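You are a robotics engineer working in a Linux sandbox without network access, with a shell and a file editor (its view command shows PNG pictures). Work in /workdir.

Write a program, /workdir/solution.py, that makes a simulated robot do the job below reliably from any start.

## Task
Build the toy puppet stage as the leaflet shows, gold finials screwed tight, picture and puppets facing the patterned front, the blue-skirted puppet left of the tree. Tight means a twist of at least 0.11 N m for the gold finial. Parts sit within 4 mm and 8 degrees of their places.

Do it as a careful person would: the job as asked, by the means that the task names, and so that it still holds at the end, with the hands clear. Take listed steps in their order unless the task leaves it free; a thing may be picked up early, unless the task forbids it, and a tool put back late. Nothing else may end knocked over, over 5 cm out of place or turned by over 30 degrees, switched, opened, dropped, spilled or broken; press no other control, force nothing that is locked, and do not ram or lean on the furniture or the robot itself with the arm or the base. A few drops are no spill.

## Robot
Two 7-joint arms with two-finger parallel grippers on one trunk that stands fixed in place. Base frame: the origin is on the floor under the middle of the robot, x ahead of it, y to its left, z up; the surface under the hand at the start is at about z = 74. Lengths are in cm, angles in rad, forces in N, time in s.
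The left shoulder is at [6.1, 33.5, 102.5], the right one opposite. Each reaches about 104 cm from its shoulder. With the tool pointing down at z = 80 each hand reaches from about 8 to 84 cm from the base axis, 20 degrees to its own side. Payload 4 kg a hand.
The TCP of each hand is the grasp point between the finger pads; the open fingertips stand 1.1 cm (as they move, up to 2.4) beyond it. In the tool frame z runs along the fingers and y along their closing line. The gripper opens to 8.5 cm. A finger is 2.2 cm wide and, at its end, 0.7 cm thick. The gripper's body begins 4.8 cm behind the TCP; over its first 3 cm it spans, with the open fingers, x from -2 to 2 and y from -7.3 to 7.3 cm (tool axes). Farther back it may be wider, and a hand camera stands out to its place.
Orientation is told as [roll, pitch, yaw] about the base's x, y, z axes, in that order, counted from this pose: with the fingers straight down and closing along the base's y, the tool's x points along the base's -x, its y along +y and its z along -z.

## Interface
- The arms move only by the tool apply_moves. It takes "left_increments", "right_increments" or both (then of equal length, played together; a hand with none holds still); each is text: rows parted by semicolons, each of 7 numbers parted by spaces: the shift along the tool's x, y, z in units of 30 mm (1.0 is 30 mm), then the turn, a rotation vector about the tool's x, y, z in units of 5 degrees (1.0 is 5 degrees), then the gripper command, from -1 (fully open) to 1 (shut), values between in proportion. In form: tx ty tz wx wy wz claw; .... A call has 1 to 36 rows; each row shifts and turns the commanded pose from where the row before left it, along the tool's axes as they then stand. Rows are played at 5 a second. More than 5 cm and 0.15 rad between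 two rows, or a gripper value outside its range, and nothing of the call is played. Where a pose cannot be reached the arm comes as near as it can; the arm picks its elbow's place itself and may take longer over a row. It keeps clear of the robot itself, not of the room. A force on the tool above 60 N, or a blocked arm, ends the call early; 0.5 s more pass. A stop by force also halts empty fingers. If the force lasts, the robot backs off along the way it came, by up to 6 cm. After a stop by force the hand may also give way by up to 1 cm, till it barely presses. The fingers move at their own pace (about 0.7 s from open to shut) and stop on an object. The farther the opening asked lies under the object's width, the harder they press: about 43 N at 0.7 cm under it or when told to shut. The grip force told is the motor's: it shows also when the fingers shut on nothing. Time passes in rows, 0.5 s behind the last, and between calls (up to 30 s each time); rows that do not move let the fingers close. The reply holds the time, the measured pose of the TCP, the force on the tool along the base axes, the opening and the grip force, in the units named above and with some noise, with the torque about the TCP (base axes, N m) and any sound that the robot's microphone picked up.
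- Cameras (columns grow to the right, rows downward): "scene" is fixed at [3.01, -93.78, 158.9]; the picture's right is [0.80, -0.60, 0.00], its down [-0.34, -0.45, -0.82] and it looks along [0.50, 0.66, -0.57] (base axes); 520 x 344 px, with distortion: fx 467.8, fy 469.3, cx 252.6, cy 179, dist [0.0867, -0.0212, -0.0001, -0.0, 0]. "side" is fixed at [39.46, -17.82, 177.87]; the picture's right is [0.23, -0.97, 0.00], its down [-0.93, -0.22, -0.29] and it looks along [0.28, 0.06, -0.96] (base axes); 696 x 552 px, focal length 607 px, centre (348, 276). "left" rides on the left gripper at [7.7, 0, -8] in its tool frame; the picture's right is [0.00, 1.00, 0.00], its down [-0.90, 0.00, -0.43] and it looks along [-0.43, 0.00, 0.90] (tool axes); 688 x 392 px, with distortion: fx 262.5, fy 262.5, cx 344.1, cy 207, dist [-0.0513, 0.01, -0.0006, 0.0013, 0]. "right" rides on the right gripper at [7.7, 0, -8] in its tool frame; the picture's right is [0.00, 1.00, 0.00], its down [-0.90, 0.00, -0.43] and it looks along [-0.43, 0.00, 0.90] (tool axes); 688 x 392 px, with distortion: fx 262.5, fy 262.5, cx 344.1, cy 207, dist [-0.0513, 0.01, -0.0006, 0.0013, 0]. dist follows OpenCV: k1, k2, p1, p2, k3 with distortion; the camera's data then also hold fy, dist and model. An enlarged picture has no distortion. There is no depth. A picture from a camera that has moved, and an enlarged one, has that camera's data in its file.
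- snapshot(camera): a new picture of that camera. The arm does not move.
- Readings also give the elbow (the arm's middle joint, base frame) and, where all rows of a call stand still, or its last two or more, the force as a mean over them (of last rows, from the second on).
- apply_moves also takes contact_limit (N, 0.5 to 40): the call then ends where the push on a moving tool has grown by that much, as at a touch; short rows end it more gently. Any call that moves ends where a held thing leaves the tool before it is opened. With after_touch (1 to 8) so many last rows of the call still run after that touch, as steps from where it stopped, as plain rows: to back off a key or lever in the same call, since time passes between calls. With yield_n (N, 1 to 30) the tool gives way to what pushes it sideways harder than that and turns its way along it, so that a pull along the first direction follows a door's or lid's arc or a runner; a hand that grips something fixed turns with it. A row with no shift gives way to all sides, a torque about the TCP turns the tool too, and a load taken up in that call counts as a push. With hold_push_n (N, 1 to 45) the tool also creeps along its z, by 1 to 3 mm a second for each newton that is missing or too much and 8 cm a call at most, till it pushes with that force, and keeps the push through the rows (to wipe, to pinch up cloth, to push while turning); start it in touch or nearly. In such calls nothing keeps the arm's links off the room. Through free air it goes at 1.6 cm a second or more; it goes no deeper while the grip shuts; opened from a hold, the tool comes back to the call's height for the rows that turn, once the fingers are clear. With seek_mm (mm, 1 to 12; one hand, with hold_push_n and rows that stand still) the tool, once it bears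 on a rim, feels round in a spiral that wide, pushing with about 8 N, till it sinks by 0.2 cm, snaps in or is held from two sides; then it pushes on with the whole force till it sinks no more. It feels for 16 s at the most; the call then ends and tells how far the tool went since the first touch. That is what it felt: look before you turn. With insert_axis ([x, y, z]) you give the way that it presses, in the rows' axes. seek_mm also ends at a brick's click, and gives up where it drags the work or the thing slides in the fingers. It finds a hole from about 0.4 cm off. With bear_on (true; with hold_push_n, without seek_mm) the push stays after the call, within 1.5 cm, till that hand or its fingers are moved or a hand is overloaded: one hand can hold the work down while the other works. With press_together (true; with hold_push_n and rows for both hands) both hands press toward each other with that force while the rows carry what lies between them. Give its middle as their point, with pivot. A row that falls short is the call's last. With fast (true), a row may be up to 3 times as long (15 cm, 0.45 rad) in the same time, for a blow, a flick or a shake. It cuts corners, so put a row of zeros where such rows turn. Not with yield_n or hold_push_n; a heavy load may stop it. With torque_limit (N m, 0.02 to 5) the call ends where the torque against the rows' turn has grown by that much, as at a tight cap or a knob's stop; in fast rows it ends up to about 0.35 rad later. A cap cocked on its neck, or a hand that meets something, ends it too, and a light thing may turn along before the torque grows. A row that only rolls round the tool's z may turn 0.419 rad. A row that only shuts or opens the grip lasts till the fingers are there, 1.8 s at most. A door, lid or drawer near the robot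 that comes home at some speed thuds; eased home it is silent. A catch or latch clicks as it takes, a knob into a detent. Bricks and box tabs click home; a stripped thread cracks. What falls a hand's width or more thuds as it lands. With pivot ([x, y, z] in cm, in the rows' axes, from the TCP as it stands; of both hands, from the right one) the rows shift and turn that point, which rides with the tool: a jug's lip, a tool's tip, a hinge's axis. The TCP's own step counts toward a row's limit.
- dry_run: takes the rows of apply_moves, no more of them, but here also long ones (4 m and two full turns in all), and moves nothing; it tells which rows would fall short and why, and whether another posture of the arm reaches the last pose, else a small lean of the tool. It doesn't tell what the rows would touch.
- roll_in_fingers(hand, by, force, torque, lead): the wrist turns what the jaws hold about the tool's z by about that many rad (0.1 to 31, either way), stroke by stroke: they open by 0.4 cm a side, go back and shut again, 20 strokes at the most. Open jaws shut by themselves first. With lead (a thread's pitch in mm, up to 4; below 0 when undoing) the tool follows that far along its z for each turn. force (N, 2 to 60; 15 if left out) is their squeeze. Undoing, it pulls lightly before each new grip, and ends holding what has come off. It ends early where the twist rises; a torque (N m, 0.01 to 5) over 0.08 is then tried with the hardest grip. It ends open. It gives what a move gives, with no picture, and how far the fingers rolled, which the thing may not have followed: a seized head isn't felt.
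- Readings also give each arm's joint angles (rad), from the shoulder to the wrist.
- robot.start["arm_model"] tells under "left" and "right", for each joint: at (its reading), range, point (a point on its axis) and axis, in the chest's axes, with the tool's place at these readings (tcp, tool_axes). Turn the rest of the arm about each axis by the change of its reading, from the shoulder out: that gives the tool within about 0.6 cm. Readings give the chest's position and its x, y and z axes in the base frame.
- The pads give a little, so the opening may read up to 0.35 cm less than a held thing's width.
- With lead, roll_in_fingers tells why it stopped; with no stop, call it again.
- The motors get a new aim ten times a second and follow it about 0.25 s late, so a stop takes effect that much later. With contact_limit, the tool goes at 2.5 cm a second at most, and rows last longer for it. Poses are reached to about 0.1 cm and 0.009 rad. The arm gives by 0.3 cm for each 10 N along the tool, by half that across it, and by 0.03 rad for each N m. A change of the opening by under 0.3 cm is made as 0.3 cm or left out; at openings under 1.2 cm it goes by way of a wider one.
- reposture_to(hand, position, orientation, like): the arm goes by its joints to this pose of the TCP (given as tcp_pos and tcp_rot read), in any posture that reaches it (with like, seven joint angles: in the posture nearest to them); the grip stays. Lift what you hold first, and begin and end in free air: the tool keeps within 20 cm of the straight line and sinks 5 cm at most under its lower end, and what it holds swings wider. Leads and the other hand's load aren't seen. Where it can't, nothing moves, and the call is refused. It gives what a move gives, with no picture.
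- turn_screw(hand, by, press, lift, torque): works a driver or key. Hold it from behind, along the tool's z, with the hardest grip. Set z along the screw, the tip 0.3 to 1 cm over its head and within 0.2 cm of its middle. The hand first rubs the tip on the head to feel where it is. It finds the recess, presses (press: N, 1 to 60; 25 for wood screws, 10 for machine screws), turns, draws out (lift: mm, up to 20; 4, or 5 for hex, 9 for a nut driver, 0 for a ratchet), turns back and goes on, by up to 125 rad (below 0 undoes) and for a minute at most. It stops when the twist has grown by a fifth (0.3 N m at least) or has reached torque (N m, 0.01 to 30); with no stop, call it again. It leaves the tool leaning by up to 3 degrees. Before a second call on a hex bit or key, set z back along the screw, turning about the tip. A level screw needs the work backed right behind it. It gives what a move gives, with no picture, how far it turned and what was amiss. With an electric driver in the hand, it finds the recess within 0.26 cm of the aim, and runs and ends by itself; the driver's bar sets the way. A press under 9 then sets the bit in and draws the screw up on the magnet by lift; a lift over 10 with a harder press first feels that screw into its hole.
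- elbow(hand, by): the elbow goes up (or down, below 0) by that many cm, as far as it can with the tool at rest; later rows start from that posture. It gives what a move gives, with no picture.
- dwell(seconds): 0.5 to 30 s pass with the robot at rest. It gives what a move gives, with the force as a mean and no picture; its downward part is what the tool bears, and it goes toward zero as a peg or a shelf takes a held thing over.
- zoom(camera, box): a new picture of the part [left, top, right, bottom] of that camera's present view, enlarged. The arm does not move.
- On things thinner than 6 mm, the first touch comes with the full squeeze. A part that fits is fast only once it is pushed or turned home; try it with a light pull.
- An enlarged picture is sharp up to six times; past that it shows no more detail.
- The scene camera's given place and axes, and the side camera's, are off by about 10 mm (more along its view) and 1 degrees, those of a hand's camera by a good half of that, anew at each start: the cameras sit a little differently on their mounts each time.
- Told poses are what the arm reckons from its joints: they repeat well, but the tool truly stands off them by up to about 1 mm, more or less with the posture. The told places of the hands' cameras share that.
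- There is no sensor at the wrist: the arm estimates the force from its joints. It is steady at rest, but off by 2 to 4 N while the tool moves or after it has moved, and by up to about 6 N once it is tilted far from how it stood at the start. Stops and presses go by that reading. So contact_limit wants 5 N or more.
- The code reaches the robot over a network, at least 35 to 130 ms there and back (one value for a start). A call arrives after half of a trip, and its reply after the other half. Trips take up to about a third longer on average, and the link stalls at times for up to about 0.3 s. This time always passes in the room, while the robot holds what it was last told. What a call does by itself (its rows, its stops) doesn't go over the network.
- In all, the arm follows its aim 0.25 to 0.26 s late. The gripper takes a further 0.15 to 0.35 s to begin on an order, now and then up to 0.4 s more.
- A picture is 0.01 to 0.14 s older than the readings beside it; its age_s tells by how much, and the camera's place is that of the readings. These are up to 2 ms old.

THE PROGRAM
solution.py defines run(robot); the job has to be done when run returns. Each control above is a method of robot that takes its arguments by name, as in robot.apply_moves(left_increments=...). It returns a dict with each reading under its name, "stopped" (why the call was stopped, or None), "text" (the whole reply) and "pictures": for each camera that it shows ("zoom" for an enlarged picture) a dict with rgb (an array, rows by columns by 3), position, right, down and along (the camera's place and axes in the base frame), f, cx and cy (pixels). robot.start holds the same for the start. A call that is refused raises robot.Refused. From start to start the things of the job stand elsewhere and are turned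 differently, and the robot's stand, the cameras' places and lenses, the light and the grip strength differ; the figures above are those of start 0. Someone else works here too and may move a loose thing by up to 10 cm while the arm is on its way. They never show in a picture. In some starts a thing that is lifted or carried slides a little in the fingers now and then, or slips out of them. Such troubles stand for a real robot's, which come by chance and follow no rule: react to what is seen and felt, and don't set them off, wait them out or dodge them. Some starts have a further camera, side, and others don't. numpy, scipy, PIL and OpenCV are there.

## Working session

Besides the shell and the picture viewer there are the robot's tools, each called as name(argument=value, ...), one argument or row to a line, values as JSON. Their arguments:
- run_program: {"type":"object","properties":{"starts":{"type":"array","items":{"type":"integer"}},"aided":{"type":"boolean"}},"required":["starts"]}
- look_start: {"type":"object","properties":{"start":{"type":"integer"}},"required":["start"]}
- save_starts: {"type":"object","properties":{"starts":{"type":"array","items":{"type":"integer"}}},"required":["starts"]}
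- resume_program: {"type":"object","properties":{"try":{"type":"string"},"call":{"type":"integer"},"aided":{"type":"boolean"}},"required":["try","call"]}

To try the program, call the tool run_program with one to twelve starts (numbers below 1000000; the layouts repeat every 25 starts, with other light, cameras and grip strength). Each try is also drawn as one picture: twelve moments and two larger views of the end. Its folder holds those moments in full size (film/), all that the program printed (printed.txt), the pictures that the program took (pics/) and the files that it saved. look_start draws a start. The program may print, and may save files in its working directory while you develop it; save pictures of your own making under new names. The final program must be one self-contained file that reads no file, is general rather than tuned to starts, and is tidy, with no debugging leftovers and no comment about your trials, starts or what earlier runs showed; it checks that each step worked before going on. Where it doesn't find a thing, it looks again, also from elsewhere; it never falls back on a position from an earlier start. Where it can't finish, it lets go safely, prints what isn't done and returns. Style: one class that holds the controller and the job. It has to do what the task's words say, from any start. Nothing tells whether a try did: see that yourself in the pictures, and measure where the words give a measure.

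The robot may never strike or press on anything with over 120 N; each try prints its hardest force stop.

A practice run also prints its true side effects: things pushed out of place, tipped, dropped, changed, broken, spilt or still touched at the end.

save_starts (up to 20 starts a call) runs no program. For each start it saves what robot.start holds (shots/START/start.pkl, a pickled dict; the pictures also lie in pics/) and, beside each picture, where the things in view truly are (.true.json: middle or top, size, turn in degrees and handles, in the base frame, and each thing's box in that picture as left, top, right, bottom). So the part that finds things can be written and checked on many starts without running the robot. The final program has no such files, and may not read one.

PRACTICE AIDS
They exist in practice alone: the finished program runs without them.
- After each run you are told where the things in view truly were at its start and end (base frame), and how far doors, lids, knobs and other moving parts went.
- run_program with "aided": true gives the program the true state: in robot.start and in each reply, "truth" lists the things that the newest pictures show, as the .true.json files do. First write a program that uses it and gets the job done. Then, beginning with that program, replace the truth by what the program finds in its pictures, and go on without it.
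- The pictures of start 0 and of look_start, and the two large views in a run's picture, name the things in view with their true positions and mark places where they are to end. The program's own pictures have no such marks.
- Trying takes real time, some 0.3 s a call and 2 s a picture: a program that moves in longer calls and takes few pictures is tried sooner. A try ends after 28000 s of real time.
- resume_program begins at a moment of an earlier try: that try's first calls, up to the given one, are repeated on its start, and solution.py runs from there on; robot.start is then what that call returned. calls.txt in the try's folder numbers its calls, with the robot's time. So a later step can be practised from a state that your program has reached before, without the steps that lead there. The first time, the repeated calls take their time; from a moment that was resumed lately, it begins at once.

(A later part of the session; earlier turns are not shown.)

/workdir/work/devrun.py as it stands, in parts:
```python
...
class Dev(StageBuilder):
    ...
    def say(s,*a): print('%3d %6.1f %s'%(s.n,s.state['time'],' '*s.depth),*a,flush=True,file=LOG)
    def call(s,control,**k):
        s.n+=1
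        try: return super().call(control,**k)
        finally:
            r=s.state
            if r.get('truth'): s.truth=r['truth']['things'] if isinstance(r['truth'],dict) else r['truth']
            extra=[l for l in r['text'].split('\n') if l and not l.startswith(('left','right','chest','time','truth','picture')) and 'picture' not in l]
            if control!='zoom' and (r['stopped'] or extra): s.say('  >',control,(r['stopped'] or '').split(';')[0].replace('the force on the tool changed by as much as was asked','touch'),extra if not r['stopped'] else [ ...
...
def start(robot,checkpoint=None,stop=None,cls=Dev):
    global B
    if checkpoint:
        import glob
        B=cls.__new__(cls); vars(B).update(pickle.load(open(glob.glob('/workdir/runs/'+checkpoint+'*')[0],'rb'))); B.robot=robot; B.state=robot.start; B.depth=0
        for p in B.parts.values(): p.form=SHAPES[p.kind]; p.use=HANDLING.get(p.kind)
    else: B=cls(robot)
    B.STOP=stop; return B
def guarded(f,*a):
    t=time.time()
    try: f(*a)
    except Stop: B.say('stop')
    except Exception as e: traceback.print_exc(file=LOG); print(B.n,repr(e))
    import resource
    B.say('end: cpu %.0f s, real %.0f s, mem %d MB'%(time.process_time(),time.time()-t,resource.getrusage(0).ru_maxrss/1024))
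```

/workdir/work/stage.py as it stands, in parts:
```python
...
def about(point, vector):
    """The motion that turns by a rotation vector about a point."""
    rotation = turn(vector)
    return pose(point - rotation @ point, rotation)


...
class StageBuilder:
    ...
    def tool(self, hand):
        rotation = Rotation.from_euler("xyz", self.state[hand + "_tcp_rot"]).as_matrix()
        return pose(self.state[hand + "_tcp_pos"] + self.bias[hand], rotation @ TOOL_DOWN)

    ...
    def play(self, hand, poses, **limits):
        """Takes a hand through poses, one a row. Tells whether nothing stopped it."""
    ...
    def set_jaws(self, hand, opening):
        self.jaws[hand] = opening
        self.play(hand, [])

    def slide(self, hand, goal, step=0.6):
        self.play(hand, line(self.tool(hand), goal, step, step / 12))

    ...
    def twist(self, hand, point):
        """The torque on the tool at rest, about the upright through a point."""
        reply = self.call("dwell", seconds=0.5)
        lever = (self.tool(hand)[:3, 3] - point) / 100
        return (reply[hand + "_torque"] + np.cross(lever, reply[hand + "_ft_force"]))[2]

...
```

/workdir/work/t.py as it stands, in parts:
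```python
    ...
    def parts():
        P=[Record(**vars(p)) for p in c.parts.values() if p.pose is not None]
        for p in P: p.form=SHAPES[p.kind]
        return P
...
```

```bash
cd /workdir && sed -n 412,420p runs/022_start3/calls.txt; cat > solution.py <<'EOF'
import sys
sys.path.insert(0,'/workdir/work')
from devrun import *
def exp(self,part):
    hand='right'; self.jaws[hand]=3.5
    T=self.tool(hand); c=T[:3,3]*1; print(T)
    def raw(tag):
        r=self.state; self.say(tag,'torque',r[hand+'_torque'],'force',r[hand+'_ft_force'],'grip',r[hand+'_grasp_force'],'pos',r[hand+'_tcp_pos'])
    for k,(under,n,step) in enumerate([(0.4,8,.03),(0.4,8,.01),(0.55,8,.01),(0.55,8,.03),(0.65,6,.14),(0.65,8,.02),(0.7,6,.14),(0.7,8,.02),(0.8,6,.14),(0.8,8,.02),(0.9,6,.14),(1.0,6,.14),(1.2,6,.14),(2.5,6,.14)]):
        tools=[about(c,-step*j*Z)@T for j in range(n)]
        self.set_jaws(hand, 2.5 - under); raw('shut')
        self.play(hand, list(tools[1:n])); raw('turned')
        a=self.twist(hand, c)
        self.set_jaws(hand, 3.5); raw('opened')
        b=self.twist(hand, c)
        self.say('STROKE',k,under,n,step,'diff %.3f'%(a-b))
        self.play(hand, list(tools[n-1::-1]))
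def run(robot):
    b=start(robot,checkpoint='021_start3/c299'); guarded(exp,b,b.parts['right finial'])
EOF
```

```text
412 692.4 s dwell
413 693.6 s apply_moves
414 694.7 s dwell
415 696.8 s apply_moves
416 698.1 s apply_moves
417 700.7 s apply_moves
418 700.8 s zoom
419 701.0 s zoom
```

resume_program(
  try="022_start3",
  call=415,
  aided=true,
)

```text
start 3: the program ran to its end; ended at 827 s after 84 calls; force stops 0; side effects: stage finial0 is still touched; picture: runs/023_start3/film.png
truly, at the start (base frame, cm): stage floor middle [67.5, -11.0, 75.2], turned -99.0 degrees; grooved stage post middle [80.1, 28.9, 84.2], turned -74.0 degrees; black trestle middle [70.4, 26.1, 77.4], turned -74.0 degrees; grooved stage post middle [82.8, 19.3, 84.2], turned 106.0 degrees; black trestle middle [73.2, 16.5, 77.4], turned -74.0 degrees; painted backdrop middle [73.3, -47.1, 81.8], turned -89.0 degrees; carved gable middle [59.6, 0.3, 76.7], turned -117.0 degrees; green banana trunk middle [48.4, -30.2, 75.4], turned -100.0 degrees; blue-skirted little puppet middle [62.8, -55.2, 79.7], turned -89.0 degrees; leaf-shaped tree middle [62.5, -38.2, 80.0], turned -89.0 degrees; red-faced little puppet middle [62.6, -46.7, 79.7], turned -89.0 degrees; gold finial middle [57.1, 13.1, 75.5], turned -127.0 degrees; gold finial middle [55.3, 25.4, 75.5], turned -66.0 degrees; figure holder middle [67.4, -47.1, 75.1], turned -89.0 degrees
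truly, at the end (base frame, cm): stage floor middle [67.4, -9.5, 75.2], turned -101.0 degrees; grooved stage post middle [73.5, 2.0, 84.5], turned -101.0 degrees; black trestle middle [70.4, 26.1, 77.4], turned -74.0 degrees; grooved stage post middle [68.7, -22.6, 84.5], turned 75.0 degrees; black trestle middle [73.2, 16.5, 77.4], turned -74.0 degrees; painted backdrop middle [71.2, -10.3, 83.8], turned -101.0 degrees; carved gable middle [70.7, -10.3, 94.2], turned 79.0 degrees; green banana trunk middle [48.4, -30.2, 75.4], turned -100.0 degrees; blue-skirted little puppet middle [62.8, -55.2, 79.7], turned -89.0 degrees; leaf-shaped tree middle [62.5, -38.2, 80.0], turned -89.0 degrees; red-faced little puppet middle [62.6, -46.7, 79.7], turned -89.0 degrees; gold finial middle [68.4, -22.7, 94.5], turned -171.0 degrees; gold finial middle [55.3, 25.4, 75.5], turned -66.0 degrees; stage leaflet middle [92.7, -11.0, 87.3], turned -97.0 degrees; post holder middle [76.1, 22.6, 75.1], turned -74.0 degrees; figure holder middle [67.4, -47.1, 75.1], turned -89.0 degrees
[[ -0.9     0.436   0.005  69.716]
 [  0.436   0.9     0.002 -24.138]
 [ -0.004   0.004  -1.     95.665]
 [  0.      0.      0.      1.   ]]
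```

```bash
cd /workdir && grep -v "set_jaws" runs/023_start3/log.txt | cut -c1-150 | awk '/shut|turned|opened|STROKE|twist|check|end/' | sed 's/force.*grip/grip/; s/ pos.*//' | paste - - - - - - | sed 's/  */ /g' | cut -c1-330; grep ">" runs/023_start3/log.txt
```

```text
300 698.0 shut torque [0.13, -0.1, -0.02] grip 19.4	301 700.2 turned torque [0.33, -0.14, 0.05] grip 20.1	302 701.3 twist right -0.000 grip 20.3	303 702.5 opened torque [0.27, -0.06, -0.09] grip 0.0	304 703.6 twist right -0.099 grip 0.1	304 703.6 STROKE 0 0.4 8 0.03 diff 0.099
306 707.3 shut torque [0.0, 0.03, -0.22] grip 18.9	307 709.5 turned torque [0.12, -0.16, -0.04] grip 19.6	308 710.6 twist right -0.090 grip 19.2	309 711.8 opened torque [0.13, -0.13, -0.18] grip 0.0	310 712.9 twist right -0.180 grip 0.1	310 712.9 STROKE 1 0.4 8 0.01 diff 0.090
312 716.5 shut torque [-0.02, 0.01, -0.16] grip 23.2	313 718.8 turned torque [0.01, 0.07, -0.06] grip 24.0	314 719.9 twist right -0.110 grip 23.6	315 721.1 opened torque [0.03, 0.09, -0.22] grip 0.1	316 722.2 twist right -0.210 grip 0.0	316 722.2 STROKE 2 0.55 8 0.01 diff 0.100
318 725.9 shut torque [0.02, -0.15, -0.19] grip 23.6	319 728.1 turned torque [0.07, -0.1, 0.09] grip 24.2	320 729.2 twist right -0.030 grip 24.5	321 730.2 opened torque [-0.05, -0.03, -0.15] grip 0.2	322 731.3 twist right -0.160 grip 0.1	322 731.3 STROKE 3 0.55 8 0.03 diff 0.130
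324 734.9 shut torque [-0.09, 0.19, -0.16] grip 27.9	325 736.8 turned torque [-0.12, 0.03, 0.07] grip 28.4	326 737.9 twist right 0.049 grip 28.4	327 739.3 opened torque [-0.08, 0.07, -0.05] grip 0.2	328 740.4 twist right -0.050 grip 0.0	328 740.4 STROKE 4 0.65 6 0.14 diff 0.100
330 743.6 shut torque [-0.1, -0.11, -0.23] grip 27.8	331 746.5 turned torque [0.15, -0.27, -0.01] grip 24.2	332 747.6 twist right -0.060 grip 24.8	333 748.7 opened torque [0.07, -0.33, -0.17] grip 0.1	334 749.8 twist right -0.181 grip 0.0	334 749.8 STROKE 5 0.65 8 0.02 diff 0.121
336 754.2 shut torque [0.09, -0.15, -0.16] grip 31.8	337 756.0 turned torque [0.09, -0.07, 0.1] grip 32.4	338 757.1 twist right 0.019 grip 32.7	339 758.3 opened torque [-0.01, 0.01, -0.13] grip 0.1	340 759.4 twist right -0.130 grip 0.1	340 759.4 STROKE 6 0.7 6 0.14 diff 0.149
342 762.9 shut torque [-0.12, -0.34, -0.09] grip 32.4	343 765.1 turned torque [0.0, -0.18, 0.03] grip 32.0	344 766.2 twist right -0.030 grip 31.6	345 767.4 opened torque [-0.05, -0.17, -0.14] grip 0.0	346 768.5 twist right -0.140 grip 0.1	346 768.5 STROKE 7 0.7 8 0.02 diff 0.110
348 772.7 shut torque [-0.09, 0.09, -0.14] grip 39.7	349 775.2 turned torque [0.23, 0.05, -0.03] grip 40.1	350 776.3 twist right -0.071 grip 39.5	351 778.3 opened torque [0.25, 0.1, -0.18] grip 0.1	352 779.5 twist right -0.180 grip 0.1	352 779.5 STROKE 8 0.8 6 0.14 diff 0.109
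354 783.3 shut torque [0.06, 0.13, -0.15] grip 40.2	355 785.5 turned torque [0.17, -0.13, 0.13] grip 40.0	356 786.6 twist right 0.020 grip 39.8	357 787.9 opened torque [-0.08, -0.18, -0.15] grip 0.0	358 789.0 twist right -0.150 grip 0.1	358 789.0 STROKE 9 0.8 8 0.02 diff 0.170
360 792.8 shut torque [0.27, -0.2, -0.08] grip 32.3	361 794.6 turned torque [-0.05, 0.07, -0.02] grip 32.4	362 795.7 twist right -0.031 grip 32.7	363 797.0 opened torque [-0.03, -0.14, -0.15] grip 0.1	364 798.1 twist right -0.150 grip 0.1	364 798.1 STROKE 10 0.9 6 0.14 diff 0.119
366 801.5 shut torque [-0.01, 0.22, -0.15] grip 35.7	367 804.1 turned torque [0.06, -0.03, -0.12] grip 0.1	368 805.2 twist right -0.120 grip 0.0	369 806.4 opened torque [0.06, -0.03, -0.11] grip 0.1	370 807.5 twist right -0.120 grip 0.2	370 807.5 STROKE 11 1.0 6 0.14 diff 0.000
372 810.8 shut torque [0.04, -0.15, -0.15] grip 0.0	373 812.6 turned torque [0.14, -0.2, -0.1] grip 1.0	374 813.8 twist right -0.100 grip 1.0	375 815.0 opened torque [-0.08, -0.26, -0.12] grip 0.1	376 816.1 twist right -0.130 grip 0.0	376 816.1 STROKE 12 1.2 6 0.14 diff 0.030
378 819.5 shut torque [0.01, -0.25, -0.11] grip 33.2	379 821.4 turned torque [-0.41, -0.1, -0.16] grip 33.2	380 822.5 twist right -0.171 grip 32.7	381 823.9 opened torque [0.23, -0.12, -0.16] grip 0.1	382 825.0 twist right -0.160 grip 0.1	382 825.0 STROKE 13 2.5 6 0.14 diff -0.011
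383 827.0 end: cpu 1 s, real 148 s, mem 86 MB					
300  698.0  set_jaws right 2.10 -> 2.52 [-0.2, 0.1, -1.0]
303  702.5  set_jaws right 3.50 -> 3.53 [0.0, -1.5, -0.2]
306  707.3  set_jaws right 2.10 -> 2.52 [0.6, 1.0, -1.5]
309  711.8  set_jaws right 3.50 -> 3.53 [-0.5, -0.2, -0.2]
312  716.5  set_jaws right 1.95 -> 2.52 [0.3, 0.5, -0.1]
315  721.1  set_jaws right 3.50 -> 3.53 [0.2, -0.2, -0.9]
318  725.9  set_jaws right 1.95 -> 2.52 [-0.1, 0.7, -1.4]
321  730.2  set_jaws right 3.50 -> 3.53 [-1.0, 0.6, -1.3]
324  734.9  set_jaws right 1.85 -> 2.52 [0.7, 0.6, -1.1]
327  739.3  set_jaws right 3.50 -> 3.53 [-0.3, 0.3, -1.4]
330  743.6  set_jaws right 1.85 -> 2.52 [-0.4, 1.0, -0.8]
333  748.7  set_jaws right 3.50 -> 3.53 [-1.6, -0.6, -1.1]
336  754.2  set_jaws right 1.80 -> 2.52 [-1.3, 0.0, -0.3]
339  758.3  set_jaws right 3.50 -> 3.53 [-0.3, 0.1, -1.1]
342  762.9  set_jaws right 1.80 -> 2.57 [-1.9, 0.6, -1.1]
345  767.4  set_jaws right 3.50 -> 3.48 [-1.4, 0.4, 0.8]
348  772.7  set_jaws right 1.70 -> 2.57 [0.7, 1.4, -0.7]
351  778.3  set_jaws right 3.50 -> 3.48 [-0.1, -1.1, -0.8]
354  783.3  set_jaws right 1.70 -> 2.52 [0.5, 0.9, -1.5]
357  787.9  set_jaws right 3.50 -> 3.48 [-0.8, 0.8, 0.1]
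360  792.8  set_jaws right 1.60 -> 2.52 [-0.7, -1.5, 0.1]
363  797.0  set_jaws right 3.50 -> 3.53 [-0.5, 0.4, -0.7]
366  801.5  set_jaws right 1.50 -> 2.52 [0.8, 1.2, -1.7]
367  804.1    > apply_moves stopped in row 6 (right hand): the held thing left the tool [] ('right', [0.1, 0.1, -1.4])
369  806.4  set_jaws right 3.50 -> 3.53 [-0.1, 0.1, -1.5]
372  810.8  set_jaws right 1.30 -> 1.37 [0.6, -0.1, -0.3]
375  815.0  set_jaws right 3.50 -> 3.48 [-1.3, 1.0, -0.5]
378  819.5  set_jaws right 0.00 -> 0.00 [-0.3, 0.0, -2.3]
381  823.9  set_jaws right 3.50 -> 3.48 [-0.9, -1.3, -0.7]
```

```bash
cd /workdir && sed -n 360,362p runs/022_start3/calls.txt; cat > solution.py <<'EOF'
import sys
sys.path.insert(0,'/workdir/work')
from devrun import *
def exp(self,part):
    hand='right'; self.jaws[hand]=3.5
    def tell():
        self.call('zoom',camera='left',box=[0,0,688,392]); a=self.truth
        self.call('zoom',camera='right',box=[0,0,688,392])
        self.say([(t['name'][-6:],t['centre'],t['yaw']) for t in list(a)+list(self.truth) if t['name'] in('gold finial','stage floor','grooved stage post') and t['centre'][1]<-5])
    tell()
    for tq in (0.03,0.05,0.08,0.11,0.11,0.14,0.17,0.2,0.25):
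        r=self.call('roll_in_fingers',hand=hand,by=8,force=15,torque=tq,lead=0.8); self.say(tq); tell()
def run(robot):
    b=start(robot,checkpoint='021_start3/c299'); guarded(exp,b,b.parts['right finial'])
EOF
```

```text
360 590.2 s dwell
361 597.2 s apply_moves
362 598.5 s apply_moves
```

resume_program(
  try="022_start3",
  call=361,
  aided=true,
)

```text
start 3: the program ran to its end; ended at 708 s after 29 calls; force stops 0; side effects: none; picture: runs/024_start3/film.png
truly, at the start (base frame, cm): stage floor middle [67.5, -11.0, 75.2], turned -99.0 degrees; grooved stage post middle [80.1, 28.9, 84.2], turned -74.0 degrees; black trestle middle [70.4, 26.1, 77.4], turned -74.0 degrees; grooved stage post middle [82.8, 19.3, 84.2], turned 106.0 degrees; black trestle middle [73.2, 16.5, 77.4], turned -74.0 degrees; painted backdrop middle [73.3, -47.1, 81.8], turned -89.0 degrees; carved gable middle [59.6, 0.3, 76.7], turned -117.0 degrees; green banana trunk middle [48.4, -30.2, 75.4], turned -100.0 degrees; blue-skirted little puppet middle [62.8, -55.2, 79.7], turned -89.0 degrees; leaf-shaped tree middle [62.5, -38.2, 80.0], turned -89.0 degrees; red-faced little puppet middle [62.6, -46.7, 79.7], turned -89.0 degrees; gold finial middle [57.1, 13.1, 75.5], turned -127.0 degrees; gold finial middle [55.3, 25.4, 75.5], turned -66.0 degrees; figure holder middle [67.4, -47.1, 75.1], turned -89.0 degrees
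truly, at the end (base frame, cm): stage floor middle [67.5, -11.0, 75.2], turned -99.0 degrees; grooved stage post middle [73.6, 0.6, 84.4], turned -99.0 degrees; black trestle middle [70.4, 26.1, 77.4], turned -74.0 degrees; grooved stage post middle [69.7, -24.0, 84.4], turned 77.0 degrees; black trestle middle [73.2, 16.5, 77.4], turned -74.0 degrees; painted backdrop middle [71.7, -11.7, 83.8], turned -99.0 degrees; carved gable middle [71.6, -11.7, 94.1], turned 81.0 degrees; green banana trunk middle [48.4, -30.2, 75.4], turned -100.0 degrees; blue-skirted little puppet middle [62.8, -55.2, 79.7], turned -89.0 degrees; leaf-shaped tree middle [62.5, -38.2, 80.0], turned -89.0 degrees; red-faced little puppet middle [62.6, -46.7, 79.7], turned -89.0 degrees; gold finial middle [69.7, -24.1, 94.4], turned -162.0 degrees; gold finial middle [55.3, 25.4, 75.5], turned -66.0 degrees; stage leaflet middle [92.7, -11.0, 87.3], turned -97.0 degrees; post holder middle [76.1, 22.6, 75.1], turned -74.0 degrees; figure holder middle [67.4, -47.1, 75.1], turned -89.0 degrees
```

```bash
cd /workdir && cat runs/024_start3/log.txt | cut -c1-500
```

```text
301  597.2  [(' floor', [67.6, -11.0, 75.2], -99.0), ('e post', [69.7, -24.0, 84.4], 77.0), ('finial', [69.7, -24.1, 94.4], -105.0), (' floor', [67.6, -11.0, 75.2], -99.0), ('e post', [69.7, -24.0, 84.4], 77.0), ('finial', [69.7, -24.1, 94.4], -105.0)]
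302  609.3    > roll_in_fingers the twist at the wrist rose to the torque asked for ['fingers rolled: 0.017', 'strokes: 2']
302  609.3  0.03
304  609.3  [(' floor', [67.6, -11.0, 75.2], -99.0), ('e post', [69.7, -24.0, 84.4], 77.0), ('finial', [69.7, -24.1, 94.4], -108.0), (' floor', [67.6, -11.0, 75.2], -99.0), ('e post', [69.7, -24.0, 84.4], 77.0), ('finial', [69.7, -24.1, 94.4], -108.0)]
305  621.9    > roll_in_fingers the twist at the wrist rose to the torque asked for ['fingers rolled: 0.035', 'strokes: 2']
305  621.9  0.05
307  621.9  [(' floor', [67.6, -11.0, 75.2], -99.0), ('e post', [69.7, -24.0, 84.4], 77.0), ('finial', [69.7, -24.1, 94.4], -112.0), (' floor', [67.6, -11.0, 75.2], -99.0), ('e post', [69.7, -24.0, 84.4], 77.0), ('finial', [69.7, -24.1, 94.4], -112.0)]
308  633.7    > roll_in_fingers the twist at the wrist rose to the torque asked for ['fingers rolled: 0.035', 'strokes: 2']
308  633.7  0.08
310  633.7  [(' floor', [67.6, -11.0, 75.2], -99.0), ('e post', [69.7, -24.0, 84.4], 77.0), ('finial', [69.7, -24.1, 94.4], -119.0), (' floor', [67.6, -11.0, 75.2], -99.0), ('e post', [69.7, -24.0, 84.4], 77.0), ('finial', [69.7, -24.1, 94.4], -119.0)]
311  646.1    > roll_in_fingers the twist at the wrist rose to the torque asked for ['fingers rolled: 0.035', 'strokes: 2']
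311  646.1  0.11
313  646.1  [(' floor', [67.6, -11.0, 75.2], -99.0), ('e post', [69.7, -24.0, 84.4], 77.0), ('finial', [69.7, -24.1, 94.4], -126.0), (' floor', [67.6, -11.0, 75.2], -99.0), ('e post', [69.7, -24.0, 84.4], 77.0), ('finial', [69.7, -24.1, 94.4], -126.0)]
314  658.8    > roll_in_fingers the twist at the wrist rose to the torque asked for ['fingers rolled: 0.035', 'strokes: 2']
314  658.8  0.11
316  658.8  [(' floor', [67.6, -11.0, 75.2], -99.0), ('e post', [69.7, -24.0, 84.4], 77.0), ('finial', [69.7, -24.1, 94.4], -132.0), (' floor', [67.6, -11.0, 75.2], -99.0), ('e post', [69.7, -24.0, 84.4], 77.0), ('finial', [69.7, -24.1, 94.4], -132.0)]
317  671.2    > roll_in_fingers the twist at the wrist rose to the torque asked for ['fingers rolled: 0.035', 'strokes: 2']
317  671.2  0.14
319  671.2  [(' floor', [67.6, -11.0, 75.2], -99.0), ('e post', [69.7, -24.0, 84.4], 77.0), ('finial', [69.7, -24.1, 94.4], -139.0), (' floor', [67.6, -11.0, 75.2], -99.0), ('e post', [69.7, -24.0, 84.4], 77.0), ('finial', [69.7, -24.1, 94.4], -139.0)]
320  683.0    > roll_in_fingers the twist at the wrist rose to the torque asked for ['fingers rolled: 0.035', 'strokes: 2']
320  683.0  0.17
322  683.0  [(' floor', [67.5, -11.0, 75.2], -99.0), ('e post', [69.7, -24.0, 84.4], 77.0), ('finial', [69.7, -24.1, 94.4], -145.0), (' floor', [67.5, -11.0, 75.2], -99.0), ('e post', [69.7, -24.0, 84.4], 77.0), ('finial', [69.7, -24.1, 94.4], -145.0)]
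323  695.5    > roll_in_fingers the twist at the wrist rose to the torque asked for ['fingers rolled: 0.035', 'strokes: 2']
323  695.5  0.2
325  695.5  [(' floor', [67.5, -11.0, 75.2], -99.0), ('e post', [69.7, -24.0, 84.4], 77.0), ('finial', [69.7, -24.1, 94.4], -154.0), (' floor', [67.5, -11.0, 75.2], -99.0), ('e post', [69.7, -24.0, 84.4], 77.0), ('finial', [69.7, -24.1, 94.4], -154.0)]
326  708.2    > roll_in_fingers the twist at the wrist rose to the torque asked for ['fingers rolled: 0.035', 'strokes: 2']
326  708.2  0.25
328  708.2  [(' floor', [67.5, -11.0, 75.2], -99.0), ('e post', [69.7, -24.0, 84.4], 77.0), ('finial', [69.7, -24.1, 94.4], -162.0), (' floor', [67.5, -11.0, 75.2], -99.0), ('e post', [69.7, -24.0, 84.4], 77.0), ('finial', [69.7, -24.1, 94.4], -162.0)]
328  708.2  end: cpu 1 s, real 182 s, mem 90 MB
```

```bash
cd /workdir && sed -n 354,356p runs/022_start3/calls.txt; cat > solution.py <<'EOF'
import sys
sys.path.insert(0,'/workdir/work')
from devrun import *
def exp(self,part):
    hand='right'; self.jaws[hand]=3.5
    def tell(*k):
        self.call('zoom',camera='right',box=[0,0,688,392])
        self.say(*k,[(t['name'][-6:],t['centre'],t['yaw']) for t in list(self.truth) if t['name'] in('gold finial','stage floor','grooved stage post') and t['centre'][1]<-5])
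        return [t['yaw'] for t in self.truth if t['name']=='gold finial' and t['centre'][1]<-5][0]
    y=tell(); c=self.tool(hand)[:3,3]; T0=self.tool(hand)
    left=(y+105)%360
    self.say('to go',left)
    def go(angle,step,under):
        T=self.tool(hand); n=max(int(angle/step),1)
        self.set_jaws(hand,2.5-under)
        self.play(hand,[about(c,-angle*(j+1)/n*Z)@T for j in range(n)])
        a=self.state[hand+'_torque'][2]; self.set_jaws(hand,3.5); b=self.state[hand+'_torque'][2]
        tell('angle %.0f diff %.2f'%(np.degrees(angle),a-b))
    if left>130: go(np.radians(left-130),0.14,0.4); self.slide(hand,T0,1.5)
    for k in range(24):
        go(np.radians(8),0.0175,0.75)
def run(robot):
    b=start(robot,checkpoint='021_start3/c299'); guarded(exp,b,b.parts['right finial'])
EOF
```

```text
354 570.2 s dwell
355 577.2 s apply_moves
356 578.5 s apply_moves
```

resume_program(
  try="022_start3",
  call=355,
  aided=true,
)

```text
start 3: the program ran to its end; ended at 710 s after 102 calls; force stops 0; side effects: none; picture: runs/025_start3/film.png
truly, at the start (base frame, cm): stage floor middle [67.5, -11.0, 75.2], turned -99.0 degrees; grooved stage post middle [80.1, 28.9, 84.2], turned -74.0 degrees; black trestle middle [70.4, 26.1, 77.4], turned -74.0 degrees; grooved stage post middle [82.8, 19.3, 84.2], turned 106.0 degrees; black trestle middle [73.2, 16.5, 77.4], turned -74.0 degrees; painted backdrop middle [73.3, -47.1, 81.8], turned -89.0 degrees; carved gable middle [59.6, 0.3, 76.7], turned -117.0 degrees; green banana trunk middle [48.4, -30.2, 75.4], turned -100.0 degrees; blue-skirted little puppet middle [62.8, -55.2, 79.7], turned -89.0 degrees; leaf-shaped tree middle [62.5, -38.2, 80.0], turned -89.0 degrees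; red-faced little puppet middle [62.6, -46.7, 79.7], turned -89.0 degrees; gold finial middle [57.1, 13.1, 75.5], turned -127.0 degrees; gold finial middle [55.3, 25.4, 75.5], turned -66.0 degrees; figure holder middle [67.4, -47.1, 75.1], turned -89.0 degrees
truly, at the end (base frame, cm): stage floor middle [67.6, -11.1, 75.2], turned -100.0 degrees; grooved stage post middle [73.8, 0.6, 84.4], turned -100.0 degrees; black trestle middle [70.4, 26.1, 77.4], turned -74.0 degrees; grooved stage post middle [69.7, -24.1, 84.4], turned 77.0 degrees; black trestle middle [73.2, 16.5, 77.4], turned -74.0 degrees; painted backdrop middle [71.8, -11.8, 83.8], turned -100.0 degrees; carved gable middle [71.7, -11.8, 94.1], turned 80.0 degrees; green banana trunk middle [48.4, -30.2, 75.4], turned -100.0 degrees; blue-skirted little puppet middle [62.8, -55.2, 79.7], turned -89.0 degrees; leaf-shaped tree middle [62.5, -38.2, 80.0], turned -89.0 degrees; red-faced little puppet middle [62.6, -46.7, 79.7], turned -89.0 degrees; gold finial middle [69.6, -24.2, 94.4], turned -150.0 degrees; gold finial middle [55.3, 25.4, 75.5], turned -66.0 degrees; stage leaflet middle [92.7, -11.0, 87.3], turned -97.0 degrees; post holder middle [76.1, 22.6, 75.1], turned -74.0 degrees; figure holder middle [67.4, -47.1, 75.1], turned -89.0 degrees
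```

```bash
cd /workdir && grep -v set_jaws runs/025_start3/log.txt | cut -c1-300
```

```text
300  577.2  [(' floor', [67.6, -11.0, 75.2], -99.0), ('e post', [69.7, -24.1, 84.5], 78.0), ('finial', [69.7, -24.3, 94.5], 135.0)]
300  577.2  to go 240.0
304  583.2  angle 110 diff 0.00 [(' floor', [67.6, -11.0, 75.2], -99.0), ('e post', [69.7, -24.0, 84.4], 77.0), ('finial', [69.7, -24.2, 94.5], 25.0)]
309  592.1  angle 8 diff 0.01 [(' floor', [67.6, -11.0, 75.2], -99.0), ('e post', [69.7, -24.0, 84.4], 77.0), ('finial', [69.7, -24.1, 94.5], 17.0)]
313  596.9  angle 8 diff 0.02 [(' floor', [67.6, -11.0, 75.2], -99.0), ('e post', [69.7, -24.0, 84.4], 77.0), ('finial', [69.7, -24.1, 94.5], 10.0)]
317  602.6  angle 8 diff 0.01 [(' floor', [67.6, -11.0, 75.2], -99.0), ('e post', [69.7, -24.0, 84.4], 77.0), ('finial', [69.7, -24.1, 94.5], 2.0)]
321  607.3  angle 8 diff 0.00 [(' floor', [67.6, -11.0, 75.2], -99.0), ('e post', [69.7, -24.0, 84.4], 77.0), ('finial', [69.7, -24.1, 94.5], -6.0)]
325  612.3  angle 8 diff 0.01 [(' floor', [67.6, -11.0, 75.2], -99.0), ('e post', [69.7, -24.0, 84.4], 77.0), ('finial', [69.7, -24.1, 94.5], -14.0)]
329  617.7  angle 8 diff 0.03 [(' floor', [67.6, -11.0, 75.2], -99.0), ('e post', [69.7, -24.0, 84.4], 77.0), ('finial', [69.7, -24.1, 94.5], -22.0)]
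333  623.1  angle 8 diff 0.01 [(' floor', [67.6, -11.0, 75.2], -99.0), ('e post', [69.7, -24.0, 84.4], 77.0), ('finial', [69.7, -24.1, 94.5], -30.0)]
337  628.4  angle 8 diff 0.02 [(' floor', [67.6, -11.0, 75.2], -99.0), ('e post', [69.7, -24.0, 84.4], 77.0), ('finial', [69.7, -24.1, 94.5], -38.0)]
341  633.6  angle 8 diff 0.01 [(' floor', [67.6, -11.0, 75.2], -99.0), ('e post', [69.7, -24.0, 84.4], 77.0), ('finial', [69.7, -24.1, 94.5], -45.0)]
345  639.1  angle 8 diff -0.01 [(' floor', [67.6, -11.0, 75.2], -99.0), ('e post', [69.7, -24.0, 84.4], 77.0), ('finial', [69.7, -24.1, 94.5], -54.0)]
349  644.1  angle 8 diff 0.02 [(' floor', [67.6, -11.0, 75.2], -99.0), ('e post', [69.7, -24.0, 84.4], 77.0), ('finial', [69.7, -24.1, 94.5], -61.0)]
353  649.2  angle 8 diff 0.01 [(' floor', [67.6, -11.0, 75.2], -99.0), ('e post', [69.7, -24.0, 84.4], 77.0), ('finial', [69.7, -24.1, 94.5], -69.0)]
357  654.0  angle 8 diff 0.01 [(' floor', [67.6, -11.0, 75.2], -99.0), ('e post', [69.7, -24.0, 84.4], 77.0), ('finial', [69.7, -24.1, 94.5], -77.0)]
361  659.3  angle 8 diff 0.02 [(' floor', [67.6, -11.0, 75.2], -99.0), ('e post', [69.7, -24.0, 84.5], 77.0), ('finial', [69.7, -24.1, 94.5], -85.0)]
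365  664.3  angle 8 diff 0.03 [(' floor', [67.6, -11.0, 75.2], -99.0), ('e post', [69.7, -24.0, 84.4], 77.0), ('finial', [69.7, -24.1, 94.4], -92.0)]
369  669.9  angle 8 diff 0.00 [(' floor', [67.6, -11.0, 75.2], -99.0), ('e post', [69.7, -24.0, 84.4], 77.0), ('finial', [69.7, -24.1, 94.4], -100.0)]
373  674.9  angle 8 diff 0.05 [(' floor', [67.6, -11.0, 75.2], -99.0), ('e post', [69.7, -24.0, 84.4], 77.0), ('finial', [69.7, -24.1, 94.4], -107.0)]
377  679.7  angle 8 diff 0.07 [(' floor', [67.6, -11.0, 75.2], -99.0), ('e post', [69.7, -24.0, 84.4], 77.0), ('finial', [69.7, -24.1, 94.4], -114.0)]
381  684.3  angle 8 diff 0.11 [(' floor', [67.6, -11.0, 75.2], -99.0), ('e post', [69.7, -24.0, 84.4], 77.0), ('finial', [69.7, -24.1, 94.4], -122.0)]
385  689.9  angle 8 diff 0.16 [(' floor', [67.6, -11.0, 75.2], -99.0), ('e post', [69.7, -24.0, 84.4], 77.0), ('finial', [69.7, -24.1, 94.4], -128.0)]
389  694.6  angle 8 diff 0.14 [(' floor', [67.6, -11.0, 75.2], -99.0), ('e post', [69.7, -24.0, 84.4], 77.0), ('finial', [69.7, -24.1, 94.4], -135.0)]
393  699.6  angle 8 diff 0.21 [(' floor', [67.6, -11.0, 75.2], -99.0), ('e post', [69.7, -24.0, 84.4], 77.0), ('finial', [69.7, -24.1, 94.4], -142.0)]
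397  704.4  angle 8 diff 0.23 [(' floor', [67.6, -11.0, 75.2], -99.0), ('e post', [69.7, -24.1, 84.4], 77.0), ('finial', [69.7, -24.2, 94.4], -148.0)]
401  709.4  angle 8 diff 0.35 [(' floor', [67.6, -11.1, 75.2], -100.0), ('e post', [69.7, -24.1, 84.4], 77.0), ('finial', [69.6, -24.2, 94.4], -150.0)]
401  709.4  end: cpu 1 s, real 274 s, mem 89 MB
```

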